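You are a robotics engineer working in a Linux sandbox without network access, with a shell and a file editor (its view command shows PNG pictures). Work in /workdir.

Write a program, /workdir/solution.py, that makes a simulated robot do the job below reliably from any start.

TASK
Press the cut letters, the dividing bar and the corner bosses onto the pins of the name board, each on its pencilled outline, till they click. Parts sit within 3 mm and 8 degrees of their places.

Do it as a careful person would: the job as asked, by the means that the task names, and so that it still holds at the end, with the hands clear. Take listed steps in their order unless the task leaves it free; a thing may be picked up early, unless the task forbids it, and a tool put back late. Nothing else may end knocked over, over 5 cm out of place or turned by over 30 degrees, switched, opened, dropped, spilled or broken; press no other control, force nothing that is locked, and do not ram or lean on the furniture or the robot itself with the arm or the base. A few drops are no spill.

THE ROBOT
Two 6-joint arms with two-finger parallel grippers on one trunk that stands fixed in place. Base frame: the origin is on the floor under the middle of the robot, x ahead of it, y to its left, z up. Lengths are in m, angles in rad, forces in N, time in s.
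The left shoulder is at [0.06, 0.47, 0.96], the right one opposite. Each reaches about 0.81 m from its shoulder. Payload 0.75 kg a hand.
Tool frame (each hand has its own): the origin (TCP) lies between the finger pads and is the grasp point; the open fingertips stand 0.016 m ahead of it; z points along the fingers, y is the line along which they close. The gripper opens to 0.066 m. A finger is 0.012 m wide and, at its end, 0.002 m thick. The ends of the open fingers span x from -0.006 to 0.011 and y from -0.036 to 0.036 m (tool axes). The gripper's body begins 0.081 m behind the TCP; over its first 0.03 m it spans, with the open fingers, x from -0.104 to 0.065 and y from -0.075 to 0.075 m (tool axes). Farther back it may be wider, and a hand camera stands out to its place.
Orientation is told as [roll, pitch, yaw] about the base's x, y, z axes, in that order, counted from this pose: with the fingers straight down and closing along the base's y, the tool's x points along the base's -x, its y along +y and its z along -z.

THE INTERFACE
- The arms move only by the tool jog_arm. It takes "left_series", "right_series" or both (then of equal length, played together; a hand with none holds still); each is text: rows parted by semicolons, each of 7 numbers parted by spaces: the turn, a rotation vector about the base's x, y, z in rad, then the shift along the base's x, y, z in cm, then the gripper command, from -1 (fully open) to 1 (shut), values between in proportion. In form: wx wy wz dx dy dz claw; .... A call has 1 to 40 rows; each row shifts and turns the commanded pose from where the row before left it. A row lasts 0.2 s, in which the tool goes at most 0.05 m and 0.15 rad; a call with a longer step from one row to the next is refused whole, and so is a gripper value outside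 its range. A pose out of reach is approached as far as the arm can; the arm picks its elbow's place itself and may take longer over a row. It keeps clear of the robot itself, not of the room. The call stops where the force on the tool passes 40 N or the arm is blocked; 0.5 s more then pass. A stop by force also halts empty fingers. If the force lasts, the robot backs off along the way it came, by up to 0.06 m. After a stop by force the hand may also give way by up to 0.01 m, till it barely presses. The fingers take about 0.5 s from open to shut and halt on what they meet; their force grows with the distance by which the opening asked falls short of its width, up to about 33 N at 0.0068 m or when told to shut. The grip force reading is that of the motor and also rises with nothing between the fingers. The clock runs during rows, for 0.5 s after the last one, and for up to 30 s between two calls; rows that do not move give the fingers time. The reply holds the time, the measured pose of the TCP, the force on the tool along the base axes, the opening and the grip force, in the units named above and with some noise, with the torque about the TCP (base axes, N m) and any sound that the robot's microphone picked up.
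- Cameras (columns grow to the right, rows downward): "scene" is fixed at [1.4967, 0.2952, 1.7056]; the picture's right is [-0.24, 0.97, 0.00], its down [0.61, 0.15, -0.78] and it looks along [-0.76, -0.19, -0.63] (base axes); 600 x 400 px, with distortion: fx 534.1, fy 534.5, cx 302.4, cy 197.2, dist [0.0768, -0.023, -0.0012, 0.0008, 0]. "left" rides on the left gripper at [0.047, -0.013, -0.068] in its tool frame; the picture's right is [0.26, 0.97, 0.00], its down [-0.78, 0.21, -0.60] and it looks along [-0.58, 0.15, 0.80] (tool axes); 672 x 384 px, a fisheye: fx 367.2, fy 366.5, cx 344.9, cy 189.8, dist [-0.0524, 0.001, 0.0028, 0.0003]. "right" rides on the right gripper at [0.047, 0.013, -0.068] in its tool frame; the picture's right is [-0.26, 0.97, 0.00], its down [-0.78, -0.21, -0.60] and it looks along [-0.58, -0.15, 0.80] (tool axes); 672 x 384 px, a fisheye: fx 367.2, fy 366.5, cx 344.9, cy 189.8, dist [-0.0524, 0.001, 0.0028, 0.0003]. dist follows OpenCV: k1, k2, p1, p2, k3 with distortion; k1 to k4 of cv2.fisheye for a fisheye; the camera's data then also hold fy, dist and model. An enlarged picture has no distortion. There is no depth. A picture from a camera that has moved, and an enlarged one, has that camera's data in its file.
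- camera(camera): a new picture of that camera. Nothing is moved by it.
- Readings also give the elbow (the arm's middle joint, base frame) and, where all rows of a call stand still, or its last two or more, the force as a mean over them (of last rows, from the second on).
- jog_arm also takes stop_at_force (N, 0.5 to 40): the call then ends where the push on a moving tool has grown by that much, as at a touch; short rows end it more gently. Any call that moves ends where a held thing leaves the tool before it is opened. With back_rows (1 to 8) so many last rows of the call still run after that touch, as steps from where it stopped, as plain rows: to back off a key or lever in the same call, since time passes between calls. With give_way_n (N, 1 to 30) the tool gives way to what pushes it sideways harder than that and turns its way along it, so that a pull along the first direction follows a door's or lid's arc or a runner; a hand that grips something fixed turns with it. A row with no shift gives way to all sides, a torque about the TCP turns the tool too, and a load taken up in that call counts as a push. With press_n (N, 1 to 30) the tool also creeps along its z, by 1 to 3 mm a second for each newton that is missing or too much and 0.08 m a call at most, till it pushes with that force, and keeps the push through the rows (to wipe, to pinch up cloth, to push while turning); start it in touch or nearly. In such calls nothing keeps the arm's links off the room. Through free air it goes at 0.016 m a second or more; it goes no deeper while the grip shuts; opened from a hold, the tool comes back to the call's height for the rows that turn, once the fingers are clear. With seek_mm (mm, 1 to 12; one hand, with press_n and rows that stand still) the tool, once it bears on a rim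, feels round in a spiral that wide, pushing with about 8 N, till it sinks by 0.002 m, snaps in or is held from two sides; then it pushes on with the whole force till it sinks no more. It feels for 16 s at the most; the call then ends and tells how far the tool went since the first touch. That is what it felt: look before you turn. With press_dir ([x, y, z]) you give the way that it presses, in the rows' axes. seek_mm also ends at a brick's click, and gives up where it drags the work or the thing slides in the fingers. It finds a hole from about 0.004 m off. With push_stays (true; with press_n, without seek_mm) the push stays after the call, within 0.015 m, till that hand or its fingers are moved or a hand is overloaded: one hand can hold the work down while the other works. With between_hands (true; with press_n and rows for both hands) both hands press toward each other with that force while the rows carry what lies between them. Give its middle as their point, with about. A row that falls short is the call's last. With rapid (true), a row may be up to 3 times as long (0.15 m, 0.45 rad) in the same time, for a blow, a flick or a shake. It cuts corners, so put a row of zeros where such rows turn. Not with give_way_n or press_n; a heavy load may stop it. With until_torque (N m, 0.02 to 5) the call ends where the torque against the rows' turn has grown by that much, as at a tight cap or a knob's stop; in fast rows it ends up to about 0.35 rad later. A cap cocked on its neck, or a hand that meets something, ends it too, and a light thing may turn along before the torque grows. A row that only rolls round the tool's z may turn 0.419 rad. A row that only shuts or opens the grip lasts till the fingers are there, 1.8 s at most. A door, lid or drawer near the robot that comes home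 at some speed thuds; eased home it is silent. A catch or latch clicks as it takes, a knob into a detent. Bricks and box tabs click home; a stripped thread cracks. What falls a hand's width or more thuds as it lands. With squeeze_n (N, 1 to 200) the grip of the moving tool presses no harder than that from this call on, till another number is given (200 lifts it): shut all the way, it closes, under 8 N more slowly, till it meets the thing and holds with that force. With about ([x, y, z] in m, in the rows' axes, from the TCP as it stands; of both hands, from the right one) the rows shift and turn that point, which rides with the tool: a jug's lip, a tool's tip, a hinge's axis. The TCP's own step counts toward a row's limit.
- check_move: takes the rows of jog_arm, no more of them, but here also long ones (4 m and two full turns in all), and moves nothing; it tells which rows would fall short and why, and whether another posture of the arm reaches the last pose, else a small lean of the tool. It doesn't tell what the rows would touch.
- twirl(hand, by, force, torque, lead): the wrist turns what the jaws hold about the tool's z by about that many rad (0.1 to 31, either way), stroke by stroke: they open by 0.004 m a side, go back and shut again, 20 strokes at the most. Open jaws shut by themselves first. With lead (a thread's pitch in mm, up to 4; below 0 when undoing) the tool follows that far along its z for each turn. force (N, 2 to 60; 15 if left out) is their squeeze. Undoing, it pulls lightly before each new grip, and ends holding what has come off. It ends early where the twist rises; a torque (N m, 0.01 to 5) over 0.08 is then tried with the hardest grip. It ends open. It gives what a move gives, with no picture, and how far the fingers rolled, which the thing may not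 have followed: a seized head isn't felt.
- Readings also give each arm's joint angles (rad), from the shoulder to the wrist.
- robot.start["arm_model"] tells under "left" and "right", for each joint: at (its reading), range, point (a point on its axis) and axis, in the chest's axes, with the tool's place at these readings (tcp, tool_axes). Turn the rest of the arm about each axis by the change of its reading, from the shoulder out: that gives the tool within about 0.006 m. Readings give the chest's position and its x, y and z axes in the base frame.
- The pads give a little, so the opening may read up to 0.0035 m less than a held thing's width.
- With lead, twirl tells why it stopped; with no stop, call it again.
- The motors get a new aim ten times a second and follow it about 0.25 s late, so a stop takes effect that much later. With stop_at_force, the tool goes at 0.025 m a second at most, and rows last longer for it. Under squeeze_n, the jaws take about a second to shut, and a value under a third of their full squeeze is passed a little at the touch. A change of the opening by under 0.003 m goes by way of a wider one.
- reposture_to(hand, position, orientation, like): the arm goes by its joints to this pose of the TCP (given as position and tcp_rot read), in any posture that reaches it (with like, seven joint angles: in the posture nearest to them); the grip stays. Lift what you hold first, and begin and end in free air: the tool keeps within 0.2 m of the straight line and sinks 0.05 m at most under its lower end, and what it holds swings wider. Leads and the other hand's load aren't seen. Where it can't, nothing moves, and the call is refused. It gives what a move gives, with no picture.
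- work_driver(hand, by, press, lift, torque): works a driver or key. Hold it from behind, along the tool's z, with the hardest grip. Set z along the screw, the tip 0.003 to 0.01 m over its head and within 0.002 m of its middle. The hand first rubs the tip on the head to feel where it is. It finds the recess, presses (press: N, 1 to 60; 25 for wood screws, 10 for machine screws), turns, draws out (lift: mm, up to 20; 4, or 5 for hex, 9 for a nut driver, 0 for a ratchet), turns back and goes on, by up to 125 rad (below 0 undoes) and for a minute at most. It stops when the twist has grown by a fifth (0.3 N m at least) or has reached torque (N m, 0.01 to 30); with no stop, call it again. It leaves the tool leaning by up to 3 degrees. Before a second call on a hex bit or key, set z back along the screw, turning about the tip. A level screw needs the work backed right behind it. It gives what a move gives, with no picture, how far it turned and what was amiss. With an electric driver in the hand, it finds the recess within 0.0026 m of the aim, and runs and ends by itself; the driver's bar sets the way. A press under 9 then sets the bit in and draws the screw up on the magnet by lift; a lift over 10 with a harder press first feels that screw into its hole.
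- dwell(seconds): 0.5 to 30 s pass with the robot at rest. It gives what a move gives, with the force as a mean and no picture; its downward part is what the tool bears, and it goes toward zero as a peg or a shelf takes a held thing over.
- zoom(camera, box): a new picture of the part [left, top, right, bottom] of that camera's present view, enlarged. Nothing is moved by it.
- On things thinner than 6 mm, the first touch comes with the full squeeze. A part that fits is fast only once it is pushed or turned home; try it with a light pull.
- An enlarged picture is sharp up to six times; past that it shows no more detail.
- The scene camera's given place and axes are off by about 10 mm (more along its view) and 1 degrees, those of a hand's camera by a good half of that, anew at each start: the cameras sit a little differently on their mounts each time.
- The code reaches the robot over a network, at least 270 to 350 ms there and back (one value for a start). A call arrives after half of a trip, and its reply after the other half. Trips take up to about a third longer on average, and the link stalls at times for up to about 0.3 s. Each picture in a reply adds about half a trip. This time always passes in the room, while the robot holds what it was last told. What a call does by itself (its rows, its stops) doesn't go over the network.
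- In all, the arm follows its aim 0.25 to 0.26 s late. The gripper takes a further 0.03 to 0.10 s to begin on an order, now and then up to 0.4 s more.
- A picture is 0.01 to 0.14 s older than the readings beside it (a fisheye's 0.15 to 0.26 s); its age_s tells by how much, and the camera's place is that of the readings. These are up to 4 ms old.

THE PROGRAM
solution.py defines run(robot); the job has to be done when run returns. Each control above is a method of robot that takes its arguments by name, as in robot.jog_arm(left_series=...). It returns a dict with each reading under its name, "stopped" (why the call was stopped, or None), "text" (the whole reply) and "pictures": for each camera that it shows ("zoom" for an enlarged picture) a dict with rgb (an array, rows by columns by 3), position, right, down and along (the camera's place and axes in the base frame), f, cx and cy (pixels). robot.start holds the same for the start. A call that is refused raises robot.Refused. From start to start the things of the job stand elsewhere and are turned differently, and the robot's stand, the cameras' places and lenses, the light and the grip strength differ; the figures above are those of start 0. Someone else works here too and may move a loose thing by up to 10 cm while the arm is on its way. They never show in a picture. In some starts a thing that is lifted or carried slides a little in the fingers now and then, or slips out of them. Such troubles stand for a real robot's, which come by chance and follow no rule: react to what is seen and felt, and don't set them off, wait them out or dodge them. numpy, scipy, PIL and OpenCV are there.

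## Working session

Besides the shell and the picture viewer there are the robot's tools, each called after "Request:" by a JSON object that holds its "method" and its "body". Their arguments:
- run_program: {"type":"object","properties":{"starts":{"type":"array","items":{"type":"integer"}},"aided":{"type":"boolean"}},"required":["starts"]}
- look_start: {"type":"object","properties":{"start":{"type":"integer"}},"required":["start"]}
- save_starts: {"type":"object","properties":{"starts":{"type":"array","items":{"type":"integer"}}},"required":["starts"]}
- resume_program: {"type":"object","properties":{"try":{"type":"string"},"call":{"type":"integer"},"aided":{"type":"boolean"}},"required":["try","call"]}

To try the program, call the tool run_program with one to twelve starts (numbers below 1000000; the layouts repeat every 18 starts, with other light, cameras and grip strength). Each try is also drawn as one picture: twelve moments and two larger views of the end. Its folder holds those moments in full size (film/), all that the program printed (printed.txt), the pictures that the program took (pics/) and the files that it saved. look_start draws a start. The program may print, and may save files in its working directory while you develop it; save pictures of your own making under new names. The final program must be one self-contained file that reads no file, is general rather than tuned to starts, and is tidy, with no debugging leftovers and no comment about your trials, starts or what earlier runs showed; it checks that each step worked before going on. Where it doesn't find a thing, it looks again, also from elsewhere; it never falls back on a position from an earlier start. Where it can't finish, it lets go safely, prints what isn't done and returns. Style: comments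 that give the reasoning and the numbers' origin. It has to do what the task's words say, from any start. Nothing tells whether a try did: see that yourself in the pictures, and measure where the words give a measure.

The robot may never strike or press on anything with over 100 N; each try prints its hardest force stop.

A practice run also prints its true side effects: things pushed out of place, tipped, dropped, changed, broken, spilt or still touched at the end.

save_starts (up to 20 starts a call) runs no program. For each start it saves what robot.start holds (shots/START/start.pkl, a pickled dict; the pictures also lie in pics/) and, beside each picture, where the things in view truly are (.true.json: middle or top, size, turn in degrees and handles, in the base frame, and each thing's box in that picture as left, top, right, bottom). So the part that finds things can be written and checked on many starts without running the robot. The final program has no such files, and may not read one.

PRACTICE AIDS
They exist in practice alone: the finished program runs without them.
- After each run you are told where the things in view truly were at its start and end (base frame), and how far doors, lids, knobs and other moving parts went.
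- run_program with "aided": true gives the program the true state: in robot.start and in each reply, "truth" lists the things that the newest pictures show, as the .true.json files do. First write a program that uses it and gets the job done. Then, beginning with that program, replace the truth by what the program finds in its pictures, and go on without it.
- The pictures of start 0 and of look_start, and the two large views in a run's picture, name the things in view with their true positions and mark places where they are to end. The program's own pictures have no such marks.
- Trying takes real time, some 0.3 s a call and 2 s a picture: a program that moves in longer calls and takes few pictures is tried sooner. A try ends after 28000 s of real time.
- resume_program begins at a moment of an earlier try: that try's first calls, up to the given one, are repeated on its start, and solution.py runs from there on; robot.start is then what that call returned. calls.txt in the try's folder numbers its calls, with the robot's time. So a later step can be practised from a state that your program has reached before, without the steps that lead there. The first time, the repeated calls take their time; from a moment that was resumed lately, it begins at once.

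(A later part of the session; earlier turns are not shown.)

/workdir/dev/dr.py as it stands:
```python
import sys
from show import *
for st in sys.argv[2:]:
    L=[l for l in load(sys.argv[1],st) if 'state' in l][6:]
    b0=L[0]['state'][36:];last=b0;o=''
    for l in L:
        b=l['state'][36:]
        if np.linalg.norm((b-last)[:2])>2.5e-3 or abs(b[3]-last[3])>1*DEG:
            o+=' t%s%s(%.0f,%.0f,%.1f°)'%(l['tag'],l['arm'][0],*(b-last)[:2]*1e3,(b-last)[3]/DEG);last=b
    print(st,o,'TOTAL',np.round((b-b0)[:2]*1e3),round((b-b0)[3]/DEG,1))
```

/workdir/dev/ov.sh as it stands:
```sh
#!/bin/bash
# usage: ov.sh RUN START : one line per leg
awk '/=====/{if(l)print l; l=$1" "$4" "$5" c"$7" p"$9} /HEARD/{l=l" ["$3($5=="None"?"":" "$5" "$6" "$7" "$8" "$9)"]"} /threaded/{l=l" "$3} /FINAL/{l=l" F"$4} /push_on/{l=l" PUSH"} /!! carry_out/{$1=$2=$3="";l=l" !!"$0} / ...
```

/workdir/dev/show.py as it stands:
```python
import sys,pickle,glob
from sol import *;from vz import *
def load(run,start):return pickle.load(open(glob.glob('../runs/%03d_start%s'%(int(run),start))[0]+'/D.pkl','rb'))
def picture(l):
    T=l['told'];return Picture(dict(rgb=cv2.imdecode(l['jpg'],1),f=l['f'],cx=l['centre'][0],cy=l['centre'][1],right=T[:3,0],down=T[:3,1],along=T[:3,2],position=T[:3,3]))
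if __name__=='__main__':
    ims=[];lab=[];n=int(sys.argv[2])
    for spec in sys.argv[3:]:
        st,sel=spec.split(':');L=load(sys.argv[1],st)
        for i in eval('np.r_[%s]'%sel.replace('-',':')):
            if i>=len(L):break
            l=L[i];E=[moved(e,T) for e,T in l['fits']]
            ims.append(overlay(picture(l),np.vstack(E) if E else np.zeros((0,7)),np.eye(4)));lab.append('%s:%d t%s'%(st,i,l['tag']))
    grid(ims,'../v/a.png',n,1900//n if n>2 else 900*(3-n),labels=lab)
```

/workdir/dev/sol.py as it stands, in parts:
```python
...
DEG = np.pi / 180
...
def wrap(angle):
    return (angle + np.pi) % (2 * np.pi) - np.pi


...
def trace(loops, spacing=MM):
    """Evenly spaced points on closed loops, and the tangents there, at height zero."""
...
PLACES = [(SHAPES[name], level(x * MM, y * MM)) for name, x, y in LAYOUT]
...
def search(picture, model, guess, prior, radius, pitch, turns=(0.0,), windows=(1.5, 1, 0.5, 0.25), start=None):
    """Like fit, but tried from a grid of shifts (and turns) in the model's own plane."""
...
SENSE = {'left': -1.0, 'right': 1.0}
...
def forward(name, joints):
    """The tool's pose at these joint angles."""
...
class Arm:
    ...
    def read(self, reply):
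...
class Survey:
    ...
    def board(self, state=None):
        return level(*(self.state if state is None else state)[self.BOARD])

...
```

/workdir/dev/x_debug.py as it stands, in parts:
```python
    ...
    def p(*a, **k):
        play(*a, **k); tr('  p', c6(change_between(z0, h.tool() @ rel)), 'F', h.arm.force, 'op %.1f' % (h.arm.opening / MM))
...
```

Request:
{"method": "run_program", "body": {"starts": [48,49,50,51,52,53,54,55,64,65]}}

```text
start 48: the program ran to its end; ended at 1346 s after 862 calls; force stops 0; side effects: none; picture: runs/027_start48/film.png
truly, at the start (base frame, m): name board middle [0.443, 0.145, 0.75], turned -89.0 degrees; cut letter middle [0.394, -0.358, 0.746], turned 30.0 degrees; cut letter middle [0.556, 0.386, 0.746], turned -25.0 degrees; cut letter middle [0.577, -0.062, 0.746], turned -47.0 degrees; cut letter middle [0.332, -0.183, 0.746], turned 154.0 degrees; cut letter middle [0.416, -0.095, 0.746], turned 120.0 degrees; cut letter middle [0.469, 0.439, 0.746], turned -59.0 degrees; cut letter middle [0.366, 0.461, 0.746], turned 104.0 degrees; cut letter middle [0.434, 0.596, 0.746], turned 165.0 degrees; dividing bar middle [0.399, -0.251, 0.746], turned 1.0 degrees; corner boss middle [0.478, -0.316, 0.748], turned 73.0 degrees; corner boss middle [0.616, 0.002, 0.748], turned 84.0 degrees; corner boss middle [0.476, 0.368, 0.748], turned 150.0 degrees; corner boss middle [0.459, 0.523, 0.748], turned 8.0 degrees; set square middle [0.593, 0.326, 0.741], turned 102.0 degrees; clip jaw middle [0.57, 0.487, 0.754], turned to -0.0 degrees (shut 0.0, open 40.0)
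truly, at the end (base frame, m): name board middle [0.439, 0.149, 0.75], turned -88.0 degrees; cut letter middle [0.474, 0.231, 0.758], turned -88.0 degrees; cut letter middle [0.485, 0.168, 0.758], turned -88.0 degrees; cut letter middle [0.477, 0.116, 0.758], turned -88.0 degrees; cut letter middle [0.489, 0.065, 0.758], turned -88.0 degrees; cut letter middle [0.387, 0.247, 0.758], turned -87.0 degrees; cut letter middle [0.382, 0.187, 0.758], turned -88.0 degrees; cut letter middle [0.393, 0.108, 0.758], turned -88.0 degrees; cut letter middle [0.386, 0.037, 0.758], turned 93.0 degrees; dividing bar middle [0.439, 0.149, 0.758], turned -87.0 degrees; corner boss middle [0.525, 0.006, 0.761], turned 130.0 degrees; corner boss middle [0.365, -0.001, 0.761], turned 156.0 degrees; corner boss middle [0.353, 0.291, 0.761], turned 131.0 degrees; corner boss middle [0.512, 0.298, 0.761], turned -39.0 degrees
truly, parts that move: clip jaw turns from 0 (shut) to 40 (open) degrees: -0 at the start, -0 to -0 on the way, -0 at the end
All 13 parts are pressed on.
sim 1346 real 1524

start 49: the program ran to its end; ended at 1476 s after 897 calls; force stops 0; side effects: none; picture: runs/027_start49/film.png
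truly, at the start (base frame, m): name board middle [0.517, 0.097, 0.75], turned -91.0 degrees; cut letter middle [0.516, -0.403, 0.746], turned 164.0 degrees; cut letter middle [0.501, 0.352, 0.746], turned -84.0 degrees; cut letter middle [0.615, -0.202, 0.746], turned 16.0 degrees; cut letter middle [0.456, -0.131, 0.746], turned -5.0 degrees; cut letter middle [0.543, -0.161, 0.746], turned -110.0 degrees; cut letter middle [0.422, 0.422, 0.746], turned 155.0 degrees; cut letter middle [0.653, 0.334, 0.746], turned 18.0 degrees; cut letter middle [0.432, 0.354, 0.746], turned -35.0 degrees; dividing bar middle [0.557, -0.294, 0.746], turned -3.0 degrees; corner boss middle [0.519, -0.254, 0.748], turned -8.0 degrees; corner boss middle [0.456, -0.197, 0.748], turned -32.0 degrees; corner boss middle [0.485, 0.424, 0.748], turned 112.0 degrees; corner boss middle [0.563, 0.325, 0.748], turned 81.0 degrees; clip jaw middle [0.67, 0.437, 0.754], turned to -0.0 degrees (shut 0.0, open 40.0); binder clip middle [0.675, 0.435, 0.748], turned 160.0 degrees
truly, at the end (base frame, m): name board middle [0.488, 0.077, 0.75], turned -91.0 degrees; cut letter middle [0.529, 0.158, 0.758], turned -91.0 degrees; cut letter middle [0.535, 0.094, 0.758], turned -92.0 degrees; cut letter middle [0.524, 0.042, 0.758], turned 88.0 degrees; cut letter middle [0.533, -0.01, 0.758], turned -91.0 degrees; cut letter middle [0.443, 0.179, 0.758], turned -91.0 degrees; cut letter middle [0.434, 0.12, 0.758], turned -92.0 degrees; cut letter middle [0.44, 0.04, 0.758], turned -91.0 degrees; cut letter middle [0.428, -0.03, 0.758], turned 89.0 degrees; dividing bar middle [0.488, 0.077, 0.758], turned 89.0 degrees; corner boss middle [0.564, -0.07, 0.761], turned -8.0 degrees; corner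 boss middle [0.404, -0.067, 0.761], turned -4.0 degrees; corner boss middle [0.411, 0.225, 0.761], turned 85.0 degrees; corner boss middle [0.571, 0.222, 0.761], turned 85.0 degrees
truly, parts that move: clip jaw turns from 0 (shut) to 40 (open) degrees: -0 at the start, -0 to -0 on the way, -0 at the end
Trying again: the left camera shows no ya where it was.
All 13 parts are pressed on.
sim 1476 real 1574

start 50: the program ran to its end; ended at 1452 s after 883 calls; force stops 0; side effects: none; picture: runs/027_start50/film.png
truly, at the start (base frame, m): name board middle [0.466, 0.134, 0.75], turned -90.0 degrees; cut letter middle [0.406, -0.142, 0.746], turned -3.0 degrees; cut letter middle [0.401, 0.518, 0.746], turned -147.0 degrees; cut letter middle [0.438, -0.349, 0.746], turned -50.0 degrees; cut letter middle [0.408, -0.078, 0.746], turned -81.0 degrees; cut letter middle [0.537, -0.098, 0.746], turned -92.0 degrees; cut letter middle [0.489, 0.599, 0.746], turned 82.0 degrees; cut letter middle [0.657, 0.383, 0.746], turned -180.0 degrees; cut letter middle [0.653, 0.303, 0.748], turned -66.0 degrees; dividing bar middle [0.464, -0.243, 0.746], turned -2.0 degrees; corner boss middle [0.436, -0.193, 0.748], turned -42.0 degrees; corner boss middle [0.641, -0.311, 0.748], turned -33.0 degrees; corner boss middle [0.548, 0.445, 0.748], turned 157.0 degrees; corner boss middle [0.503, 0.457, 0.748], turned 96.0 degrees; set square middle [0.673, 0.328, 0.741], turned 92.0 degrees; clip jaw middle [0.62, 0.487, 0.754], turned to -0.0 degrees (shut 0.0, open 40.0)
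truly, at the end (base frame, m): name board middle [0.408, 0.125, 0.75], turned -89.0 degrees; cut letter middle [0.446, 0.207, 0.758], turned -89.0 degrees; cut letter middle [0.455, 0.143, 0.758], turned -89.0 degrees; cut letter middle [0.352, 0.015, 0.758], turned -88.0 degrees; cut letter middle [0.456, 0.04, 0.758], turned -89.0 degrees; cut letter middle [0.359, 0.226, 0.758], turned -89.0 degrees; cut letter middle [0.353, 0.166, 0.758], turned -89.0 degrees; cut letter middle [0.362, 0.086, 0.758], turned -89.0 degrees; cut letter middle [0.445, 0.091, 0.758], turned -90.0 degrees; dividing bar middle [0.408, 0.125, 0.758], turned 91.0 degrees; corner boss middle [0.33, -0.022, 0.761], turned -6.0 degrees; corner boss middle [0.49, -0.02, 0.761], turned 0.0 degrees; corner boss middle [0.486, 0.272, 0.761], turned 138.0 degrees; corner boss middle [0.326, 0.27, 0.761], turned 63.0 degrees
truly, parts that move: clip jaw turns from 0 (shut) to 40 (open) degrees: -0 at the start, -0 to -0 on the way, -0 at the end
Looking from elsewhere: the right camera shows no board where it was.
All 13 parts are pressed on.
sim 1452 real 1730

start 51: the program ran to its end; ended at 1807 s after 1131 calls; force stops 1, the hardest at 40 N; side effects: none; picture: runs/027_start51/film.png
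truly, at the start (base frame, m): name board middle [0.583, 0.084, 0.75], turned -94.0 degrees; cut letter middle [0.554, -0.243, 0.746], turned -76.0 degrees; cut letter middle [0.739, 0.345, 0.746], turned 174.0 degrees; cut letter middle [0.636, -0.211, 0.746], turned 55.0 degrees; cut letter middle [0.474, -0.152, 0.746], turned -82.0 degrees; cut letter middle [0.669, -0.136, 0.746], turned -94.0 degrees; cut letter middle [0.54, 0.416, 0.746], turned -68.0 degrees; cut letter middle [0.625, 0.361, 0.746], turned 94.0 degrees; cut letter middle [0.486, 0.34, 0.746], turned -75.0 degrees; dividing bar middle [0.618, -0.319, 0.746], turned -2.0 degrees; corner boss middle [0.461, -0.291, 0.748], turned 95.0 degrees; corner boss middle [0.621, -0.279, 0.748], turned -49.0 degrees; corner boss middle [0.597, 0.437, 0.748], turned -162.0 degrees; corner boss middle [0.465, 0.449, 0.748], turned 112.0 degrees; clip jaw middle [0.72, 0.437, 0.754], turned to -0.0 degrees (shut 0.0, open 40.0); binder clip middle [0.725, 0.435, 0.748], turned 160.0 degrees
truly, at the end (base frame, m): name board middle [0.556, 0.062, 0.75], turned -92.0 degrees; cut letter middle [0.599, 0.141, 0.758], turned -93.0 degrees; cut letter middle [0.604, 0.077, 0.758], turned -92.0 degrees; cut letter middle [0.495, -0.045, 0.758], turned 87.0 degrees; cut letter middle [0.6, -0.026, 0.758], turned -93.0 degrees; cut letter middle [0.513, 0.165, 0.758], turned -91.0 degrees; cut letter middle [0.503, 0.105, 0.758], turned -92.0 degrees; cut letter middle [0.508, 0.025, 0.758], turned -92.0 degrees; cut letter middle [0.592, 0.026, 0.758], turned -92.0 degrees; dividing bar middle [0.556, 0.062, 0.758], turned -92.0 degrees; corner boss middle [0.471, -0.081, 0.761], turned 99.0 degrees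; corner boss middle [0.63, -0.087, 0.761], turned -11.0 degrees; corner boss middle [0.642, 0.205, 0.761], turned -176.0 degrees; corner boss middle [0.482, 0.211, 0.761], turned 68.0 degrees
truly, parts that move: clip jaw turns from 0 (shut) to 40 (open) degrees: -0 at the start, -0 to -0 on the way, -0 at the end
Trying again: the right arm stopped: stopped in row 1 (right hand): the force on the tool passed its limit at 40 N (the readings are from after the stop); the commanded pose is now the measured one.
All 13 parts are pressed on.
sim 1807 real 1931

start 52: the program ran to its end; ended at 1644 s after 1035 calls; force stops 0; side effects: none; picture: runs/027_start52/film.png
truly, at the start (base frame, m): name board middle [0.52, 0.137, 0.75], turned -85.0 degrees; cut letter middle [0.481, -0.34, 0.746], turned 36.0 degrees; cut letter middle [0.455, 0.614, 0.746], turned 147.0 degrees; cut letter middle [0.504, -0.251, 0.746], turned -8.0 degrees; cut letter middle [0.419, -0.083, 0.746], turned -85.0 degrees; cut letter middle [0.536, -0.091, 0.746], turned -138.0 degrees; cut letter middle [0.401, 0.356, 0.746], turned -77.0 degrees; cut letter middle [0.588, 0.376, 0.746], turned 21.0 degrees; cut letter middle [0.39, 0.489, 0.746], turned -122.0 degrees; dividing bar middle [0.37, -0.222, 0.746], turned -113.0 degrees; corner boss middle [0.363, 0.01, 0.748], turned -12.0 degrees; corner boss middle [0.362, -0.09, 0.748], turned 24.0 degrees; corner boss middle [0.498, 0.482, 0.748], turned -150.0 degrees; corner boss middle [0.504, 0.348, 0.748], turned 48.0 degrees; set square middle [0.643, 0.326, 0.741], turned 102.0 degrees; clip jaw middle [0.62, 0.487, 0.754], turned to -0.0 degrees (shut 0.0, open 40.0)
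truly, at the end (base frame, m): name board middle [0.496, 0.16, 0.75], turned -85.0 degrees; cut letter middle [0.528, 0.245, 0.758], turned -85.0 degrees; cut letter middle [0.542, 0.182, 0.758], turned -85.0 degrees; cut letter middle [0.449, 0.046, 0.758], turned -86.0 degrees; cut letter middle [0.551, 0.079, 0.758], turned -85.0 degrees; cut letter middle [0.44, 0.256, 0.758], turned -84.0 degrees; cut letter middle [0.438, 0.196, 0.758], turned -85.0 degrees; cut letter middle [0.453, 0.118, 0.758], turned -85.0 degrees; cut letter middle [0.536, 0.129, 0.758], turned 95.0 degrees; dividing bar middle [0.496, 0.16, 0.758], turned -85.0 degrees; corner boss middle [0.59, 0.022, 0.761], turned -27.0 degrees; corner boss middle [0.43, 0.008, 0.761], turned 36.0 degrees; corner boss middle [0.403, 0.298, 0.761], turned 180.0 degrees; corner boss middle [0.563, 0.313, 0.761], turned 64.0 degrees
truly, parts that move: clip jaw turns from 0 (shut) to 40 (open) degrees: -0 at the start, -0 to -0 on the way, -0 at the end
Trying again: the left camera shows no board where it was.
Trying again: the left camera shows no board where it was.
All 13 parts are pressed on.
sim 1644 real 1918

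start 53: the program ran to its end; ended at 1473 s after 958 calls; force stops 0; side effects: none; picture: runs/027_start53/film.png
truly, at the start (base frame, m): name board middle [0.465, 0.184, 0.75], turned -93.0 degrees; cut letter middle [0.455, -0.115, 0.746], turned -96.0 degrees; cut letter middle [0.484, 0.491, 0.746], turned -116.0 degrees; cut letter middle [0.366, -0.078, 0.746], turned -106.0 degrees; cut letter middle [0.451, -0.038, 0.746], turned -98.0 degrees; cut letter middle [0.625, 0.046, 0.746], turned -106.0 degrees; cut letter middle [0.379, 0.559, 0.746], turned 140.0 degrees; cut letter middle [0.475, 0.606, 0.746], turned -49.0 degrees; cut letter middle [0.37, 0.489, 0.746], turned -55.0 degrees; dividing bar middle [0.496, -0.26, 0.746], turned 174.0 degrees; corner boss middle [0.532, -0.011, 0.748], turned 164.0 degrees; corner boss middle [0.591, -0.16, 0.748], turned 105.0 degrees; corner boss middle [0.498, 0.382, 0.748], turned -165.0 degrees; corner boss middle [0.466, 0.423, 0.748], turned -84.0 degrees; clip jaw middle [0.62, 0.537, 0.754], turned to -0.0 degrees (shut 0.0, open 40.0); set square middle [0.643, 0.376, 0.741], turned 102.0 degrees
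truly, at the end (base frame, m): name board middle [0.457, 0.191, 0.75], turned -92.0 degrees; cut letter middle [0.499, 0.271, 0.758], turned -92.0 degrees; cut letter middle [0.504, 0.207, 0.758], turned -92.0 degrees; cut letter middle [0.396, 0.084, 0.758], turned -93.0 degrees; cut letter middle [0.501, 0.104, 0.758], turned -92.0 degrees; cut letter middle [0.413, 0.294, 0.758], turned -92.0 degrees; cut letter middle [0.404, 0.234, 0.758], turned -92.0 degrees; cut letter middle [0.409, 0.154, 0.758], turned -92.0 degrees; cut letter middle [0.492, 0.155, 0.758], turned -93.0 degrees; dividing bar middle [0.457, 0.191, 0.758], turned -92.0 degrees; corner boss middle [0.532, 0.043, 0.761], turned 161.0 degrees; corner boss middle [0.372, 0.048, 0.761], turned 133.0 degrees; corner boss middle [0.542, 0.334, 0.761], turned 177.0 degrees; corner boss middle [0.382, 0.34, 0.761], turned -100.0 degrees
truly, parts that move: clip jaw turns from 0 (shut) to 40 (open) degrees: -0 at the start, -0 to -0 on the way, -0 at the end
Trying again: the right arm stopped: stopped in row 2 (right hand): the held thing left the tool; the commanded pose is now the measured one.
Trying again: the left camera shows no o where it was.
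Trying again: the fingers did not get down beside the la.
All 13 parts are pressed on.
sim 1473 real 1712

start 54: the program ran to its end; ended at 1504 s after 963 calls; force stops 0; side effects: none; picture: runs/027_start54/film.png
truly, at the start (base frame, m): name board middle [0.557, 0.036, 0.75], turned -90.0 degrees; cut letter middle [0.716, -0.356, 0.746], turned 5.0 degrees; cut letter middle [0.532, 0.264, 0.746], turned -163.0 degrees; cut letter middle [0.726, -0.198, 0.746], turned -67.0 degrees; cut letter middle [0.612, -0.195, 0.746], turned -147.0 degrees; cut letter middle [0.622, -0.328, 0.746], turned -179.0 degrees; cut letter middle [0.623, 0.477, 0.746], turned -13.0 degrees; cut letter middle [0.612, 0.268, 0.746], turned -93.0 degrees; cut letter middle [0.563, 0.375, 0.746], turned -154.0 degrees; dividing bar middle [0.477, -0.326, 0.746], turned 81.0 degrees; corner boss middle [0.5, -0.157, 0.748], turned 83.0 degrees; corner boss middle [0.564, -0.336, 0.748], turned -151.0 degrees; corner boss middle [0.647, 0.399, 0.748], turned -154.0 degrees; corner boss middle [0.681, 0.17, 0.748], turned -7.0 degrees
truly, at the end (base frame, m): name board middle [0.537, 0.048, 0.75], turned -91.0 degrees; cut letter middle [0.578, 0.128, 0.758], turned -91.0 degrees; cut letter middle [0.585, 0.064, 0.758], turned -91.0 degrees; cut letter middle [0.479, -0.061, 0.758], turned -91.0 degrees; cut letter middle [0.583, -0.039, 0.758], turned -91.0 degrees; cut letter middle [0.491, 0.149, 0.758], turned -91.0 degrees; cut letter middle [0.483, 0.089, 0.758], turned -91.0 degrees; cut letter middle [0.49, 0.01, 0.758], turned -91.0 degrees; cut letter middle [0.574, 0.013, 0.758], turned 89.0 degrees; dividing bar middle [0.537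, 0.048, 0.758], turned 89.0 degrees; corner boss middle [0.615, -0.099, 0.761], turned 86.0 degrees; corner boss middle [0.455, -0.097, 0.761], turned -113.0 degrees; corner boss middle [0.459, 0.195, 0.761], turned -164.0 degrees; corner boss middle [0.619, 0.193, 0.761], turned 16.0 degrees
truly, parts that move: clip jaw turns from 0 (shut) to 40 (open) degrees: -0 at the start, -0 to -0 on the way, -0 at the end
All 13 parts are pressed on.
sim 1504 real 1664

start 55: the program ran to its end; ended at 1477 s after 894 calls; force stops 0; side effects: none; picture: runs/027_start55/film.png
truly, at the start (base frame, m): name board middle [0.564, 0.143, 0.75], turned -89.0 degrees; cut letter middle [0.554, -0.292, 0.746], turned -121.0 degrees; cut letter middle [0.423, 0.479, 0.746], turned -84.0 degrees; cut letter middle [0.464, -0.268, 0.746], turned 107.0 degrees; cut letter middle [0.53, -0.084, 0.746], turned -94.0 degrees; cut letter middle [0.624, -0.086, 0.746], turned 116.0 degrees; cut letter middle [0.51, 0.53, 0.746], turned 179.0 degrees; cut letter middle [0.656, 0.37, 0.746], turned 83.0 degrees; cut letter middle [0.504, 0.347, 0.746], turned 155.0 degrees; dividing bar middle [0.517, -0.193, 0.746], turned -11.0 degrees; corner boss middle [0.43, -0.125, 0.748], turned 133.0 degrees; corner boss middle [0.425, 0.007, 0.748], turned -59.0 degrees; corner boss middle [0.596, 0.457, 0.748], turned 73.0 degrees; corner boss middle [0.442, 0.553, 0.748], turned -22.0 degrees; set square middle [0.693, 0.326, 0.741], turned 102.0 degrees; clip jaw middle [0.67, 0.487, 0.754], turned to -0.0 degrees (shut 0.0, open 40.0)
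truly, at the end (base frame, m): name board middle [0.544, 0.125, 0.75], turned -89.0 degrees; cut letter middle [0.582, 0.207, 0.758], turned -89.0 degrees; cut letter middle [0.591, 0.143, 0.758], turned -89.0 degrees; cut letter middle [0.581, 0.091, 0.758], turned -88.0 degrees; cut letter middle [0.592, 0.04, 0.758], turned -89.0 degrees; cut letter middle [0.495, 0.225, 0.758], turned -89.0 degrees; cut letter middle [0.489, 0.165, 0.758], turned -89.0 degrees; cut letter middle [0.498, 0.086, 0.758], turned -89.0 degrees; cut letter middle [0.488, 0.015, 0.758], turned -88.0 degrees; dividing bar middle [0.544, 0.125, 0.758], turned -89.0 degrees; corner boss middle [0.466, -0.022, 0.761], turned 149.0 degrees; corner boss middle [0.626, -0.02, 0.761], turned -40.0 degrees; corner boss middle [0.622, 0.272, 0.761], turned 68.0 degrees; corner boss middle [0.462, 0.27, 0.761], turned -51.0 degrees
truly, parts that move: clip jaw turns from 0 (shut) to 40 (open) degrees: -0 at the start, -0 to -0 on the way, -0 at the end
All 13 parts are pressed on.
sim 1477 real 1706

start 64: the program ran to its end; ended at 1235 s after 735 calls; force stops 0; side effects: none; picture: runs/027_start64/film.png
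truly, at the start (base frame, m): name board middle [0.451, 0.17, 0.75], turned -93.0 degrees; cut letter middle [0.54, -0.31, 0.746], turned 149.0 degrees; cut letter middle [0.526, 0.56, 0.746], turned -177.0 degrees; cut letter middle [0.47, -0.13, 0.746], turned 79.0 degrees; cut letter middle [0.486, -0.055, 0.746], turned -83.0 degrees; cut letter middle [0.629, 0.035, 0.746], turned 115.0 degrees; cut letter middle [0.624, 0.328, 0.747], turned -142.0 degrees; cut letter middle [0.585, 0.404, 0.746], turned 2.0 degrees; cut letter middle [0.408, 0.426, 0.746], turned -11.0 degrees; dividing bar middle [0.47, -0.239, 0.746], turned -3.0 degrees; corner boss middle [0.569, -0.101, 0.748], turned 59.0 degrees; corner boss middle [0.394, -0.042, 0.748], turned 106.0 degrees; corner boss middle [0.385, 0.512, 0.748], turned -74.0 degrees; corner boss middle [0.458, 0.467, 0.748], turned -114.0 degrees; clip jaw middle [0.62, 0.487, 0.754], turned to -0.0 degrees (shut 0.0, open 40.0); binder clip middle [0.626, 0.485, 0.748], turned 160.0 degrees
truly, at the end (base frame, m): name board middle [0.448, 0.169, 0.75], turned -93.0 degrees; cut letter middle [0.491, 0.249, 0.758], turned -93.0 degrees; cut letter middle [0.496, 0.184, 0.758], turned -93.0 degrees; cut letter middle [0.385, 0.063, 0.758], turned 87.0 degrees; cut letter middle [0.49, 0.081, 0.758], turned -93.0 degrees; cut letter middle [0.406, 0.273, 0.758], turned -93.0 degrees; cut letter middle [0.395, 0.213, 0.758], turned -93.0 degrees; cut letter middle [0.399, 0.134, 0.758], turned -93.0 degrees; cut letter middle [0.483, 0.133, 0.758], turned 86.0 degrees; dividing bar middle [0.448, 0.169, 0.758], turned 87.0 degrees; corner boss middle [0.52, 0.02, 0.761], turned 66.0 degrees; corner boss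 middle [0.361, 0.028, 0.761], turned 119.0 degrees; corner boss middle [0.535, 0.311, 0.761], turned -142.0 degrees; corner boss middle [0.375, 0.319, 0.761], turned -142.0 degrees
truly, parts that move: clip jaw turns from 0 (shut) to 40 (open) degrees: -0 at the start, -0 to -0 on the way, -0 at the end
All 13 parts are pressed on.
sim 1234 real 1425

start 65: the program ran to its end; ended at 1657 s after 932 calls; force stops 0; side effects: none; picture: runs/027_start65/film.png
truly, at the start (base frame, m): name board middle [0.551, 0.123, 0.75], turned -88.0 degrees; cut letter middle [0.595, -0.173, 0.746], turned 100.0 degrees; cut letter middle [0.523, 0.489, 0.746], turned -131.0 degrees; cut letter middle [0.675, -0.17, 0.746], turned -157.0 degrees; cut letter middle [0.507, -0.115, 0.746], turned -117.0 degrees; cut letter middle [0.588, -0.399, 0.746], turned -4.0 degrees; cut letter middle [0.48, 0.359, 0.746], turned -170.0 degrees; cut letter middle [0.655, 0.351, 0.746], turned 163.0 degrees; cut letter middle [0.636, 0.517, 0.746], turned -18.0 degrees; dividing bar middle [0.6, -0.298, 0.746], turned 0.0 degrees; corner boss middle [0.653, -0.085, 0.748], turned -138.0 degrees; corner boss middle [0.477, -0.266, 0.748], turned 63.0 degrees; corner boss middle [0.575, 0.387, 0.748], turned 150.0 degrees; corner boss middle [0.46, 0.447, 0.748], turned -90.0 degrees
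truly, at the end (base frame, m): name board middle [0.522, 0.113, 0.75], turned -88.0 degrees; cut letter middle [0.558, 0.196, 0.758], turned -87.0 degrees; cut letter middle [0.568, 0.132, 0.758], turned -88.0 degrees; cut letter middle [0.469, 0.001, 0.758], turned -87.0 degrees; cut letter middle [0.573, 0.029, 0.758], turned -87.0 degrees; cut letter middle [0.47, 0.212, 0.758], turned -87.0 degrees; cut letter middle [0.466, 0.151, 0.758], turned -88.0 degrees; cut letter middle [0.477, 0.072, 0.758], turned -88.0 degrees; cut letter middle [0.56, 0.08, 0.758], turned -86.0 degrees; dividing bar middle [0.522, 0.113, 0.758], turned 92.0 degrees; corner boss middle [0.608, -0.03, 0.761], turned -155.0 degrees; corner boss middle [0.448, -0.036, 0.761], turned 66.0 degrees; corner boss middle [0.596, 0.262, 0.761], turned 152.0 degrees; corner boss middle [0.436, 0.255, 0.761], turned -113.0 degrees
truly, parts that move: clip jaw turns from 0 (shut) to 40 (open) degrees: -0 at the start, -0 to -0 on the way, -0 at the end
Trying again: the fingers did not shut to the width of the ni.
Trying again: the left camera shows no na where it was.
All 13 parts are pressed on.
sim 1657 real 1888
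```

```bash
cd /workdir; cp -r src dev/src_027; python3 dev/dr.py 27 50 2>&1 | tail -5; grep -n "state\|stock\|measure_all\|scene\|slid\|board off" runs/027_start50/trace.txt | sed 's/\[(.*)\]//' | cut -c1-60,130-260 | head -16; for s in 49 51 52 53 65; do echo == $s; bash dev/ov.sh 27 $s | grep -v "True \[snap\] F0\.[0-9]*$" | grep -v "pNone$"; done
```

```text
                  ~~~~^^^^^^^^^^^^^^^^
  File "/workdir/dev/show.py", line 3, in load
    def load(run,start):return pickle.load(open(glob.glob('../runs/%03d_start%s'%(int(run),start))[0]+'/D.pkl','rb'))
                                                ~~~~~~~~~~~~~~~~~~~~~~~~~~~~~~~~~~~~~~~~~~~~~~~~~~^^^
IndexError: list index out of range
1:   12  measure_all 
2:   12   scene 
21:   50     state [ 37.38  -8.91  14.98 -70.22  15.18  15.74    1.05   0.72] [ 0.4   0.13  0.75 -1.57]
40:  103     state [ 24.68   5.45  -0.36 -50.02 -81.6   35.095   0.2   -0.52] [ 0.42  0.13  0.75 -1.55]
41:  103   scene 
42:  111   scene 
61:  162     state [ 14.18 -10.97  16.33 -71.09  17.62  12.669  -0.24   0.73] [ 0.41  0.14  0.75 -1.55]
87:  233     state [ 35.57   2.    -0.6  -47.17 -76.06  31.634   0.83  -1.79] [ 0.41  0.14  0.76 -1.53]
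88:  233   scene 
89:  242   take_stock 
91:  242     stock  missing [] board [  414.54   137.39   75
185:  407     board off [-2.19 -1.6 ]
274:  509     board off [ 2.87 -3.3 ]
350:  591     board off [-0.49 -1.96]
412:  665     board off [-3.24 -2.  ]
474:  733     board off [-2.98 -0.88]
== 49
185 left aa c1.0 p0 True [snap] slid F0.20
620 left ya c0.6 p6 !!   the left camera shows no ya where it was
== 51
192 left ni c1.1 p4 True [snap] slid F0.42
372 left aa c2.0 p0 True [snap] slid F0.30
511 left la c1.0 p5 True [snap] slid F0.08
1022 right da c10.6 p3 True [snap] slid F0.10
1602 right boss c6.5 p10 True [snap] [pop] F0.64 PUSH [snap] [None stopped in row 1 (right] PUSH !!   the right arm stopped: stopped in row 1 (right hand): the force on the tool passed its l
1769 right boss c4.8 p10 F0.35
== 52
243 left o c0.2 p2 True [snap] slid F0.28
1361 left boss c3.6 p10 !!   the left camera shows no board where it was
1431 left boss c7.6 p10 !!   the left camera shows no board where it was
== 53
109 right aa c6.3 pNone [None stopped in row 2 (right] !!   the right arm stopped: stopped in row 2 (right hand): the held thing left the tool; the commanded pose is now the measured one
244 left o c0.2 p7 !!   the left camera shows no o where it was
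363 left la c0.2 p5 !!   the fingers did not get down beside the la
== 65
199 left aa c1.0 p0 True [snap] slid F0.23
341 left ni c1.2 p4 !!   the fingers did not shut to the width of the ni
494 right o c3.9 p7 True [snap] slid F0.38
890 left na c1.6 p1 !!   the left camera shows no na where it was
```

```bash
cd /workdir; awk '$1>=1672 && $1<=1760' runs/027_start51/trace.txt | cut -c1-175 | grep -v " c \[" | head -70
```

```text
 1674       pic 105
 1674        fit [4] 0.86 51 [ 0.   -0.   -0.   -0.03  0.03  0.12]
 1674        fit [0, 1, 2, 3, 4, 6] 0.75 142 [-0.05  0.02 -0.01 -0.04 -0.12 -0.02]
 1674       REL [-0.16  0.97 -0.54 -1.82  0.08  8.97] q [ 0.65  1.04  0.94 -0.27  0.58 -2.68]
 1677       pic 106
 1677        fit [4] 0.86 51 [-0.   -0.    0.   -0.    0.03  0.05]
 1677        fit [0, 1, 2, 3, 4, 6] 0.75 143 [-0.05  0.01  0.01  0.14 -0.17  0.06]
 1677       REL [-0.08  0.98 -0.43 -1.61 -0.05  9.04] q [ 0.65  1.04  0.94 -0.27  0.58 -2.69]
 1700      pic 107
 1700       fit [4] 0.86 51 [-0.   -0.   -0.   -0.01  0.03  0.03]
 1700       fit [0, 1, 2, 3, 4, 6] 0.76 139 [-0.03 -0.01 -0.02 -0.04 -0.07 -0.35]
 1700      REL [-0.1   0.97 -0.71 -0.76 -0.13  8.41] q [ 0.65  1.05  0.93 -0.27  0.59 -2.68]
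 1710      pic 108
 1710       fit [4] 0.82 48 [-0.   -0.    0.   -0.04  0.01  0.04]
 1710       fit [0, 1, 2, 3, 4, 6] 0.73 121 [-0.09  0.02 -0.48  0.79 -1.61  0.11]
 1710      REL [-0.32  1.59 -0.24  0.04  0.01  0.22] q [ 0.65  1.06  0.93 -0.27  0.59 -2.68]
 1710     threaded True
 1712     p [ 0.36 -0.47 -0.39  1.9   1.03 -0.1 ] F [-0.3 -0.3  8.7] op 17.7
 1713     p [ 0.39 -0.38 -0.24  1.84  1.05 -0.19] F [ 0.3 -0.6 11.9] op 17.7
 1714     p [ 0.44 -0.26 -0.25  1.73  1.   -0.11] F [1.9 0.2 8.8] op 17.7
 1715     p [ 0.52 -0.25 -0.3   1.81  1.11 -0.2 ] F [10.3  7.2 11.8] op 17.7
 1716     p [ 0.66 -0.14 -0.28  1.72  1.09 -0.3 ] F [ 3.6  1.7 13. ] op 17.7
 1717     p [ 0.65 -0.17 -0.51  1.55  0.83 -0.31] F [16.8 11.8 15.8] op 17.7
 1718     HEARD snap STOP None
 1718     p [ 0.77  0.1  -0.46  1.04  0.69 -0.43] F [11.2  7.4 17.2] op 17.8
 1720     p [ 0.6   0.06 -0.44  0.75  0.58 -0.23] F [-0.4 -1.  11.1] op 17.8
 1721     HEARD pop STOP None
 1721     p [ 0.49  0.09 -0.43  0.61  0.44 -0.14] F [-2.1 -0.1  9.5] op 17.7
 1721   release 
 1725   inspect 
 1726      pic 109
 1726       fit [4] 0.98 80 [-0.   -0.   -0.   -1.09 -0.07 -1.46]
 1726       fit [0, 1, 2, 3, 4, 6] 0.72 216 [-0.03 -0.04 -0.13  0.69 -1.14  0.14]
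 1726     FINAL beside 0.64 [-1.67]
 1726   push_on 
 1730      settled 2 [ 0.02  0.11 -2.29] sag [-2. 19. 18.  1.  1.  1.] F [-6.2 -4.7  3.3]
 1733      settled 2 [0.23 0.43 2.91] sag [-2. 19. 24.  3.  2. -2.] F [-8.4 -6.2  2.2]
 1736      settled 2 [-1.09 -0.39 -0.21] sag [-2. 21. 11.  4.  3. -2.] F [3.5 2.3 2.2]
 1738      HEARD snap STOP None
 1739      p [-0.01 -0.09 -0.43  0.27  0.03 -0.1 ] F [0.8 1.2 7.4] op 5.4
 1740      p [ 0.25  0.06 -0.39  0.27  0.1  -0.39] F [ 3.2  2.9 11.6] op 5.3
 1741      p [ 0.44  0.2  -0.36  0.22  0.11 -0.49] F [-4.6 -3.5 12.4] op 5.3
 1742      p [ 0.51  0.25 -0.54  0.24 -0.05 -0.79] F [ 4.3  2.8 15.1] op 5.3
 1743      p [ 0.58  0.3  -0.56  0.11 -0.03 -0.88] F [-1.  -1.  18.4] op 5.4
 1744      p [ 0.66  0.41 -0.68 -0.04 -0.13 -1.09] F [ 6.4  4.7 18. ] op 5.3
 1746      p [ 1.06  0.74 -0.83 -0.36 -0.15 -1.17] F [ 1.1 -0.9 21.4] op 5.7
 1747      p [ 1.18  0.94 -0.92 -0.7   0.02 -1.36] F [ 9.5  5.1 21.4] op 5.7
 1748      p [ 1.23  1.05 -1.08 -0.84 -0.08 -1.48] F [16.7 10.4 24.6] op 5.6
 1749      p [ 1.22  1.06 -1.11 -1.07 -0.19 -1.57] F [ 5.2  2.6 25.7] op 5.6
 1750      p [ 1.55  1.35 -1.3  -1.29 -0.28 -1.77] F [23.3 15.6 28.7] op 5.7
 1751      p [ 1.55  1.38 -1.36 -1.49 -0.37 -2.07] F [11.3  6.9 30.2] op 5.7
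 1752      HEARD None STOP stopped in row 1 (right hand): the force on the tool passed its limit at 40 N (the readings are from after the stop); the commanded pose is now the 
 1754    !! push_on the right arm stopped: stopped in row 1 (right hand): the force on the tool passed its limit at 40 N (the readings are from after the stop); the commanded 
 1754   !! carry_out the right arm stopped: stopped in row 1 (right hand): the force on the tool passed its limit at 40 N (the readings are from after the stop); the commanded
 1754  put_back 
 1754   release 
 1757  scene 
```

```bash
cd /workdir; awk '$1>=1361 && $1<=1520' runs/027_start52/trace.txt | cut -c1-175 | grep -v " c \[" | grep -v "settled\|stock" | head -60
```

```text
 1361      pic 90
 1361       fit [4] 0.99 81 [ 0.   -0.    0.   -0.38  0.36 -1.49]
 1361       fit [0, 1, 2, 3, 4, 6] 0.68 265 [-0.05 -0.11  0.04  0.31 -0.2  -0.58]
 1361     FINAL beside 0.25 [-1.26]
 1361  carry_out ===== left boss cost 3.6 place 10 from [358.45  15.26 743.28] to [146.  80.   0.] lean 39 real 1659
 1368   approach 
 1379      pic 91
 1379       search [4] 0.86 70 [ 0.04  0.03  0.01  0.39 -0.95 -1.6 ]
 1379   take 
 1392     opening 17.8 of 19.0 held-grip [-0.    0.01 -0.    0.24 -0.   -0.41]
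 1392   carry_to 
 1401   thread_on 
 1401    line_up 
 1401       pic 92
 1401        fit [4] 0.75 43 [ 0.01  0.01  0.   -0.15  0.02 -0.88]
 1401        fit [0, 1, 2, 3, 4, 6] 0.61 30 [-0.04  0.02 -0.02 -0.34 -0.61 -0.02]
 1401     !! line_up the left camera shows no board where it was
 1401    !! thread_on the left camera shows no board where it was
 1401   !! carry_out the left camera shows no board where it was
 1401  put_back 
 1401   carry_to 
 1410   lay_down 
 1417    release 
 1420  scene 
 1431   look_around 
 1431    pic 93
 1431  carry_out ===== left boss cost 7.6 place 10 from [356.99  17.25 742.16] to [146.  80.   0.] lean 39 real 1736
 1431   approach 
 1457      pic 94
 1457       search [4] 0.86 70 [ 0.02  0.01  0.01  1.48 -1.63 -0.84]
 1457   take 
 1467     opening 17.7 of 19.0 held-grip [-0.    0.05 -0.   -0.36 -0.    0.34]
 1467   carry_to 
 1476   thread_on 
 1476    line_up 
 1476       pic 95
 1476        fit [4] 0.86 49 [ 0.01  0.    0.   -0.94 -0.03 -0.44]
 1476        fit [0, 1, 2, 3, 4, 6] 0.63 30 [-0.05 -0.   -0.01 -0.37 -0.64 -0.14]
 1476     !! line_up the left camera shows no board where it was
 1476    !! thread_on the left camera shows no board where it was
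 1476   !! carry_out the left camera shows no board where it was
 1476  put_back 
 1476   carry_to 
 1485   lay_down 
 1492    release 
 1496  scene 
 1507   look_around 
 1507    pic 96
 1507  carry_out ===== right boss cost 8.7 place None from [357.51  18.17 742.2 ] to [ 253.19 -173.33  -12.  ] lean 30 real 1806
 1507   approach 
```

```bash
cd /workdir/dev; python3 show.py 27 3 52:92 51:106 53:13-16 | tail -1; cd ..; awk '$1>=355 && $1<=420' runs/027_start53/trace.txt | cut -c1-175 | head -24; awk '$1>=341 && $1<=400' runs/027_start65/trace.txt | cut -c1-175 | head -24
```

```text
  356     p [ 0.35 -0.32 -0.69 -0.47  1.   -3.15] F [ 0.9 -1.8  4.7] op 31.0
  357     HEARD snap STOP None
  357     p [ 0.52 -0.33 -0.72 -0.81  1.61 -4.08] F [-0.7 -1.9 10. ] op 31.0
  358     p [ 0.63 -0.26 -0.79 -0.86  1.65 -4.  ] F [-7.9  1.9  5.9] op 31.0
  359     p [ 0.46 -0.08 -0.78 -0.86  1.71 -4.07] F [-5.5  3.5  4.4] op 31.0
  359     board off [-0.7  -2.05]
  359   release 
  362   inspect 
  363      pic 17
  363       fit [2, 6] 0.83 148 [-0.95  0.68  0.35  1.99  0.79 -0.77]
  363       fit [0, 1] 0.96 1209 [-0.08  0.11  0.04 -2.11 -0.89  0.23]
  363     FINAL beside 0.21 [-0.7  -1.07]
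  363  carry_out ===== left la cost 0.2 place 5 from [378.71 559.57 743.06] to [-41.1 -54.9   0. ] lean 30 real 551
  363   approach 
  374      pic 18
  374       search [2, 6] 0.81 212 [ 0.31 -0.49 -0.29 -4.18  0.54 -0.92]
  374   take 
  380      settled 3 [-0.94 -1.09 -3.98] sag [ -6.  19.   3. -18.   1.  18.] F [-2.4  0.7 -3. ]
  383      settled 2 [-1.71  1.07 -1.94] sag [ -6.  17.   3. -13.  -1.   9.] F [-1.2  0.3 -3.8]
  386      settled 2 [-3.38 -0.02 -3.76] sag [ -6.  18.   3. -13.  -2.   9.] F [ 0.8 -0.2 -5.4]
  389      settled 2 [-2.79  0.65 -2.55] sag [ -6.  20.   1. -14.  -3.   9.] F [ 3.3 -1.2 -5.6]
  392      settled 2 [-2.79  0.46 -3.24] sag [ -6.  19.   1. -14.  -3.   9.] F [ 2.2 -0.2 -5.6]
  392    !! take the fingers did not get down beside the la
  392   !! carry_out the fingers did not get down beside the la
  341  carry_out ===== left ni cost 1.2 place 4 from [464.1   58.97 754.11] to [-101.   -47.5    0. ] lean 17 real 526
  354   approach 
  361      pic 16
  361       search [2, 6] 0.89 292 [ 0.14 -0.36  0.09 -1.49  1.04  1.7 ]
  361   take 
  367      settled 3 [0.8  1.13 0.84] sag [ 0. 32.  8. -0.  2. -0.] F [  9.5 -12.4  -3.1]
  370      settled 2 [ 1.02 -1.75  1.25] sag [-0. 25. 10.  1. -3. -3.] F [-7.8  9.8  2.3]
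  373      settled 2 [ 0.33 -0.34  3.04] sag [-0. 28. 12.  1. -4. -3.] F [  9.6 -10.4  -4. ]
  376      settled 2 [ 0.87 -0.54  1.85] sag [-0. 34. 12.  1.  2. -3.] F [ 1.4 -1.3 -3.6]
  379      settled 2 [-2.1   1.98 -2.77] sag [-0. 35.  8.  1.  2. -3.] F [  8.4 -10.6  -3.4]
  381    !! take the fingers did not shut to the width of the ni
  381   !! carry_out the fingers did not shut to the width of the ni
  381  put_back 
  381   release 
  384  scene 
  391  take_stock 
  391   look_around 
  391    stock [('bar', 598, -299, 740, 0), ('o', 635, 519, 741, 161), ('boss', 460, 449, 742, 0), ('boss', 653, -83, 742, 0), ('boss', 575, 389, 742, 0), ('na', 522, 491, 742
  391    pic 17
  391  carry_out ===== left ni cost 3.2 place 4 from [471.34  57.18 753.44] to [-101.   -47.5    0. ] lean 17 real 615
  391   approach 
```

View /workdir/v/a.png

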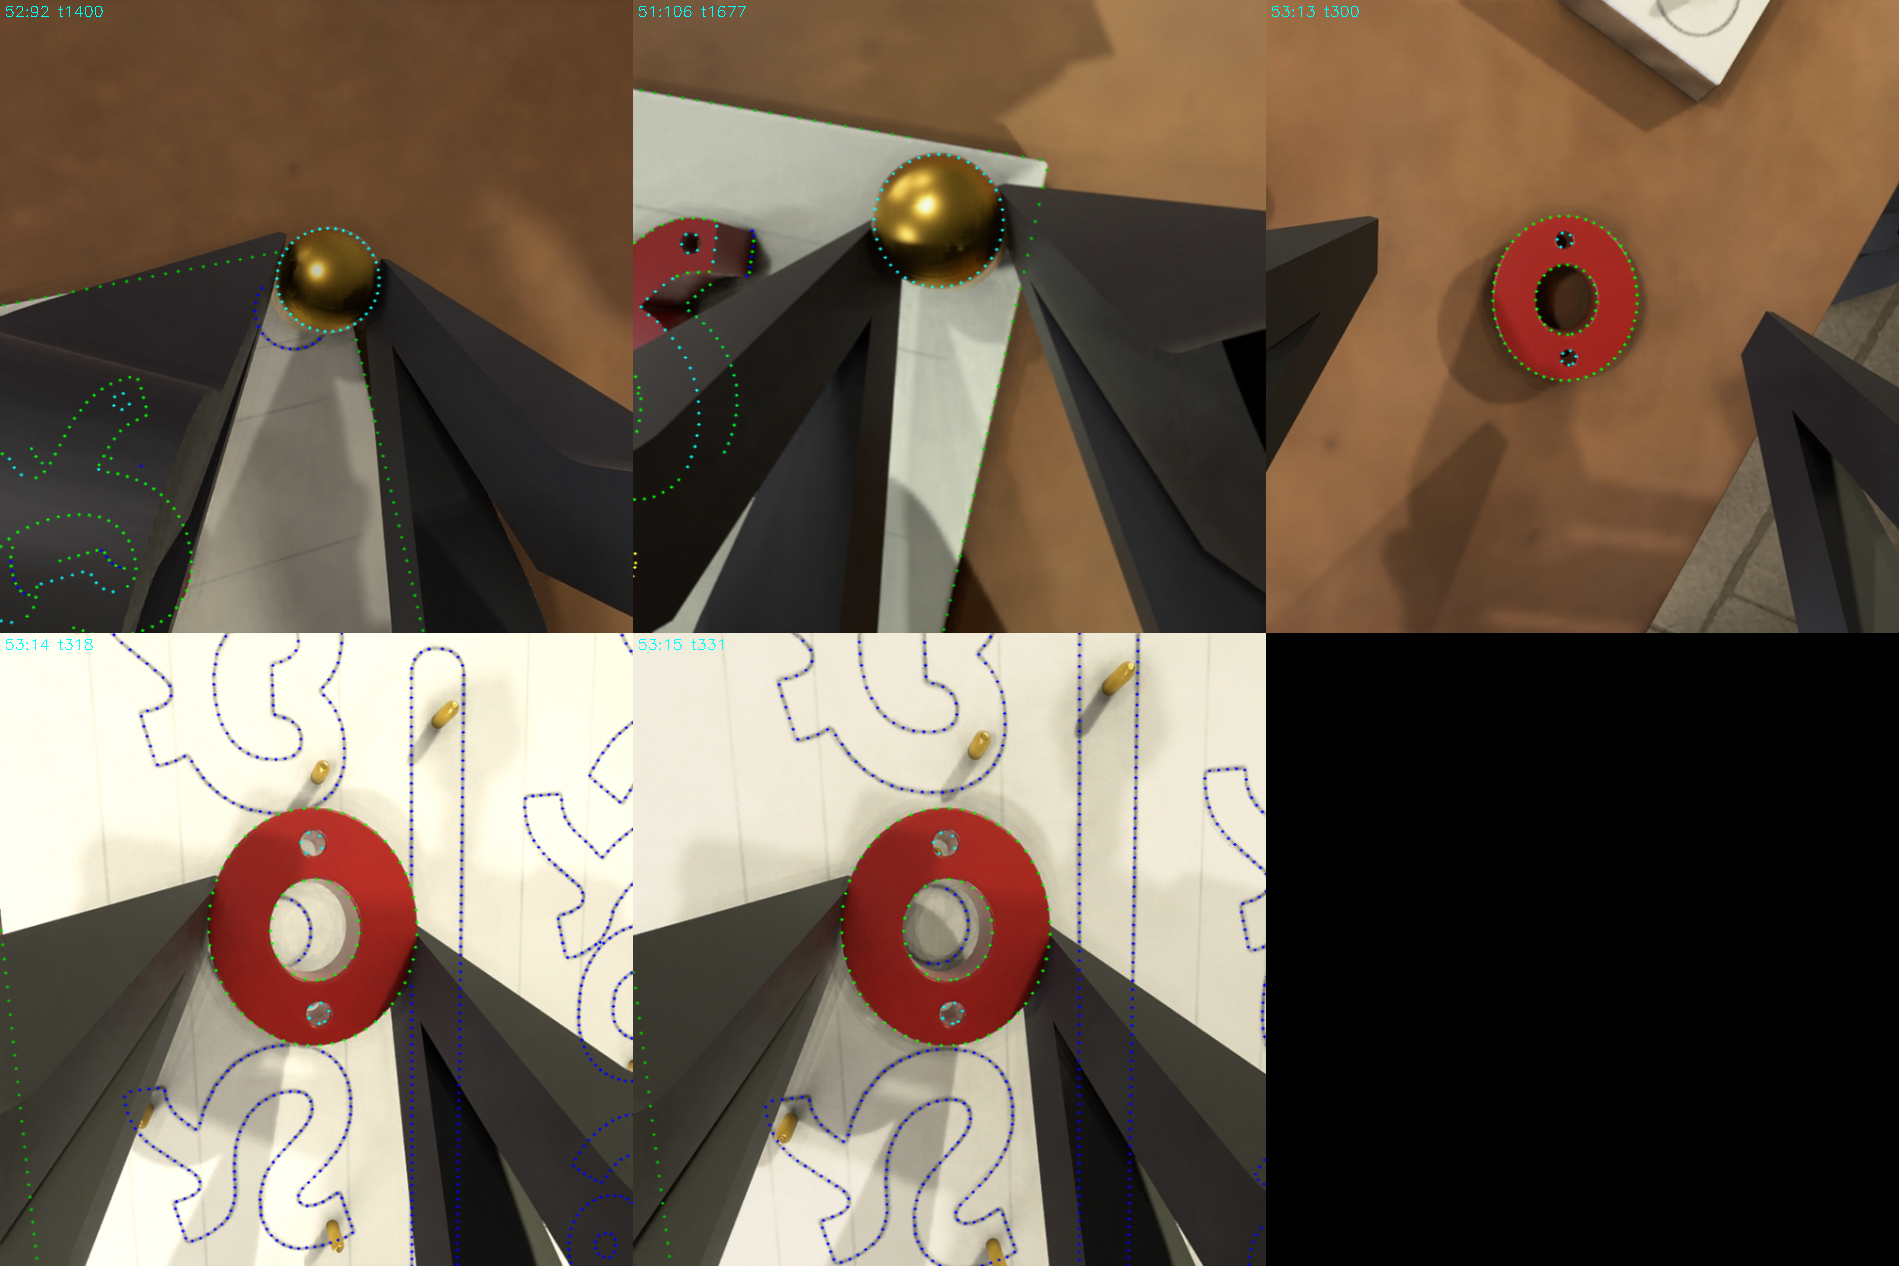

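```bash
cd /workdir/dev; cat > v1.py <<'E'
import glob,re
from sol import *
R=[]
for d in glob.glob('../runs/0[12][379]_start*/trace.txt'):
    L=open(d).read().split('\n');board=None
    for i,l in enumerate(L):
        m=re.search(r'missing .* board \[(.*)\]',l)
        if m:board=np.array(m[1].split(),float)/1e3
        m=re.search(r'===== (\w+) boss cost \S+ place (\d+).*lean (\d+)',l)
        if m and board is not None:
            f=None
            for k in L[i+1:i+60]:
                if '=====' in k:break
                a=re.search(r'fit \[0, [^\]]*\] (\S+) (\d+)',k)
                if a:f=int(a[2])
                a=re.search(r'REL .* q \[(.*)\]',k)
                if a and f:
                    t=forward(m[1],np.array(a[1].split(),float));h=np.arctan2(t[0,1],-t[1,1]);p=PLACES[int(m[2])][1][:2,3]
                    off=wrap(h-board[3]-np.arctan2(*np.sign(p[::-1])))/DEG
                    R.append((round(off*SENSE[m[1]]),f,m[1][0]+m[3]));break
R.sort();print([r for r in R if abs(r[0])<75]);print(min(r[1] for r in R if abs(r[0])>=75),len(R))
E
python3 v1.py
```

```text
[(-63, 202, 'l30'), (-61, 130, 'l30'), (-30, 105, 'l30'), (-28, 47, 'l39'), (-28, 240, 'l30'), (-27, 107, 'l30'), (-27, 172, 'l30'), (-20, 91, 'l30'), (-20, 103, 'l30'), (-19, 112, 'l30'), (-17, 92, 'l30'), (-17, 121, 'l30'), (-15, 102, 'l30'), (-15, 113, 'l30'), (-12, 126, 'l30'), (-10, 135, 'l30'), (-8, 96, 'l30'), (-4, 127, 'l30'), (3, 229, 'l30'), (7, 136, 'l30'), (7, 153, 'l30'), (7, 198, 'l30'), (8, 121, 'l30'), (8, 130, 'l30'), (9, 247, 'l30'), (10, 142, 'l30'), (10, 145, 'l30'), (13, 124, 'l30'), (13, 234, 'l30'), (14, 268, 'l30'), (15, 269, 'l30'), (18, 114, 'l30'), (19, 78, 'l30'), (19, 102, 'l35'), (20, 101, 'l30'), (20, 167, 'l30'), (20, 263, 'l30'), (21, 81, 'l30'), (25, 144, 'l39'),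 (25, 241, 'l30'), (26, 280, 'l30'), (27, 66, 'l35'), (44, 245, 'l30'), (48, 235, 'l30'), (54, 114, 'r39'), (55, 189, 'r30'), (57, 187, 'r39'), (59, 127, 'r39'), (65, 199, 'r46'), (66, 126, 'r39'), (70, 167, 'r39'), (73, 110, 'r35')]
95 106
```

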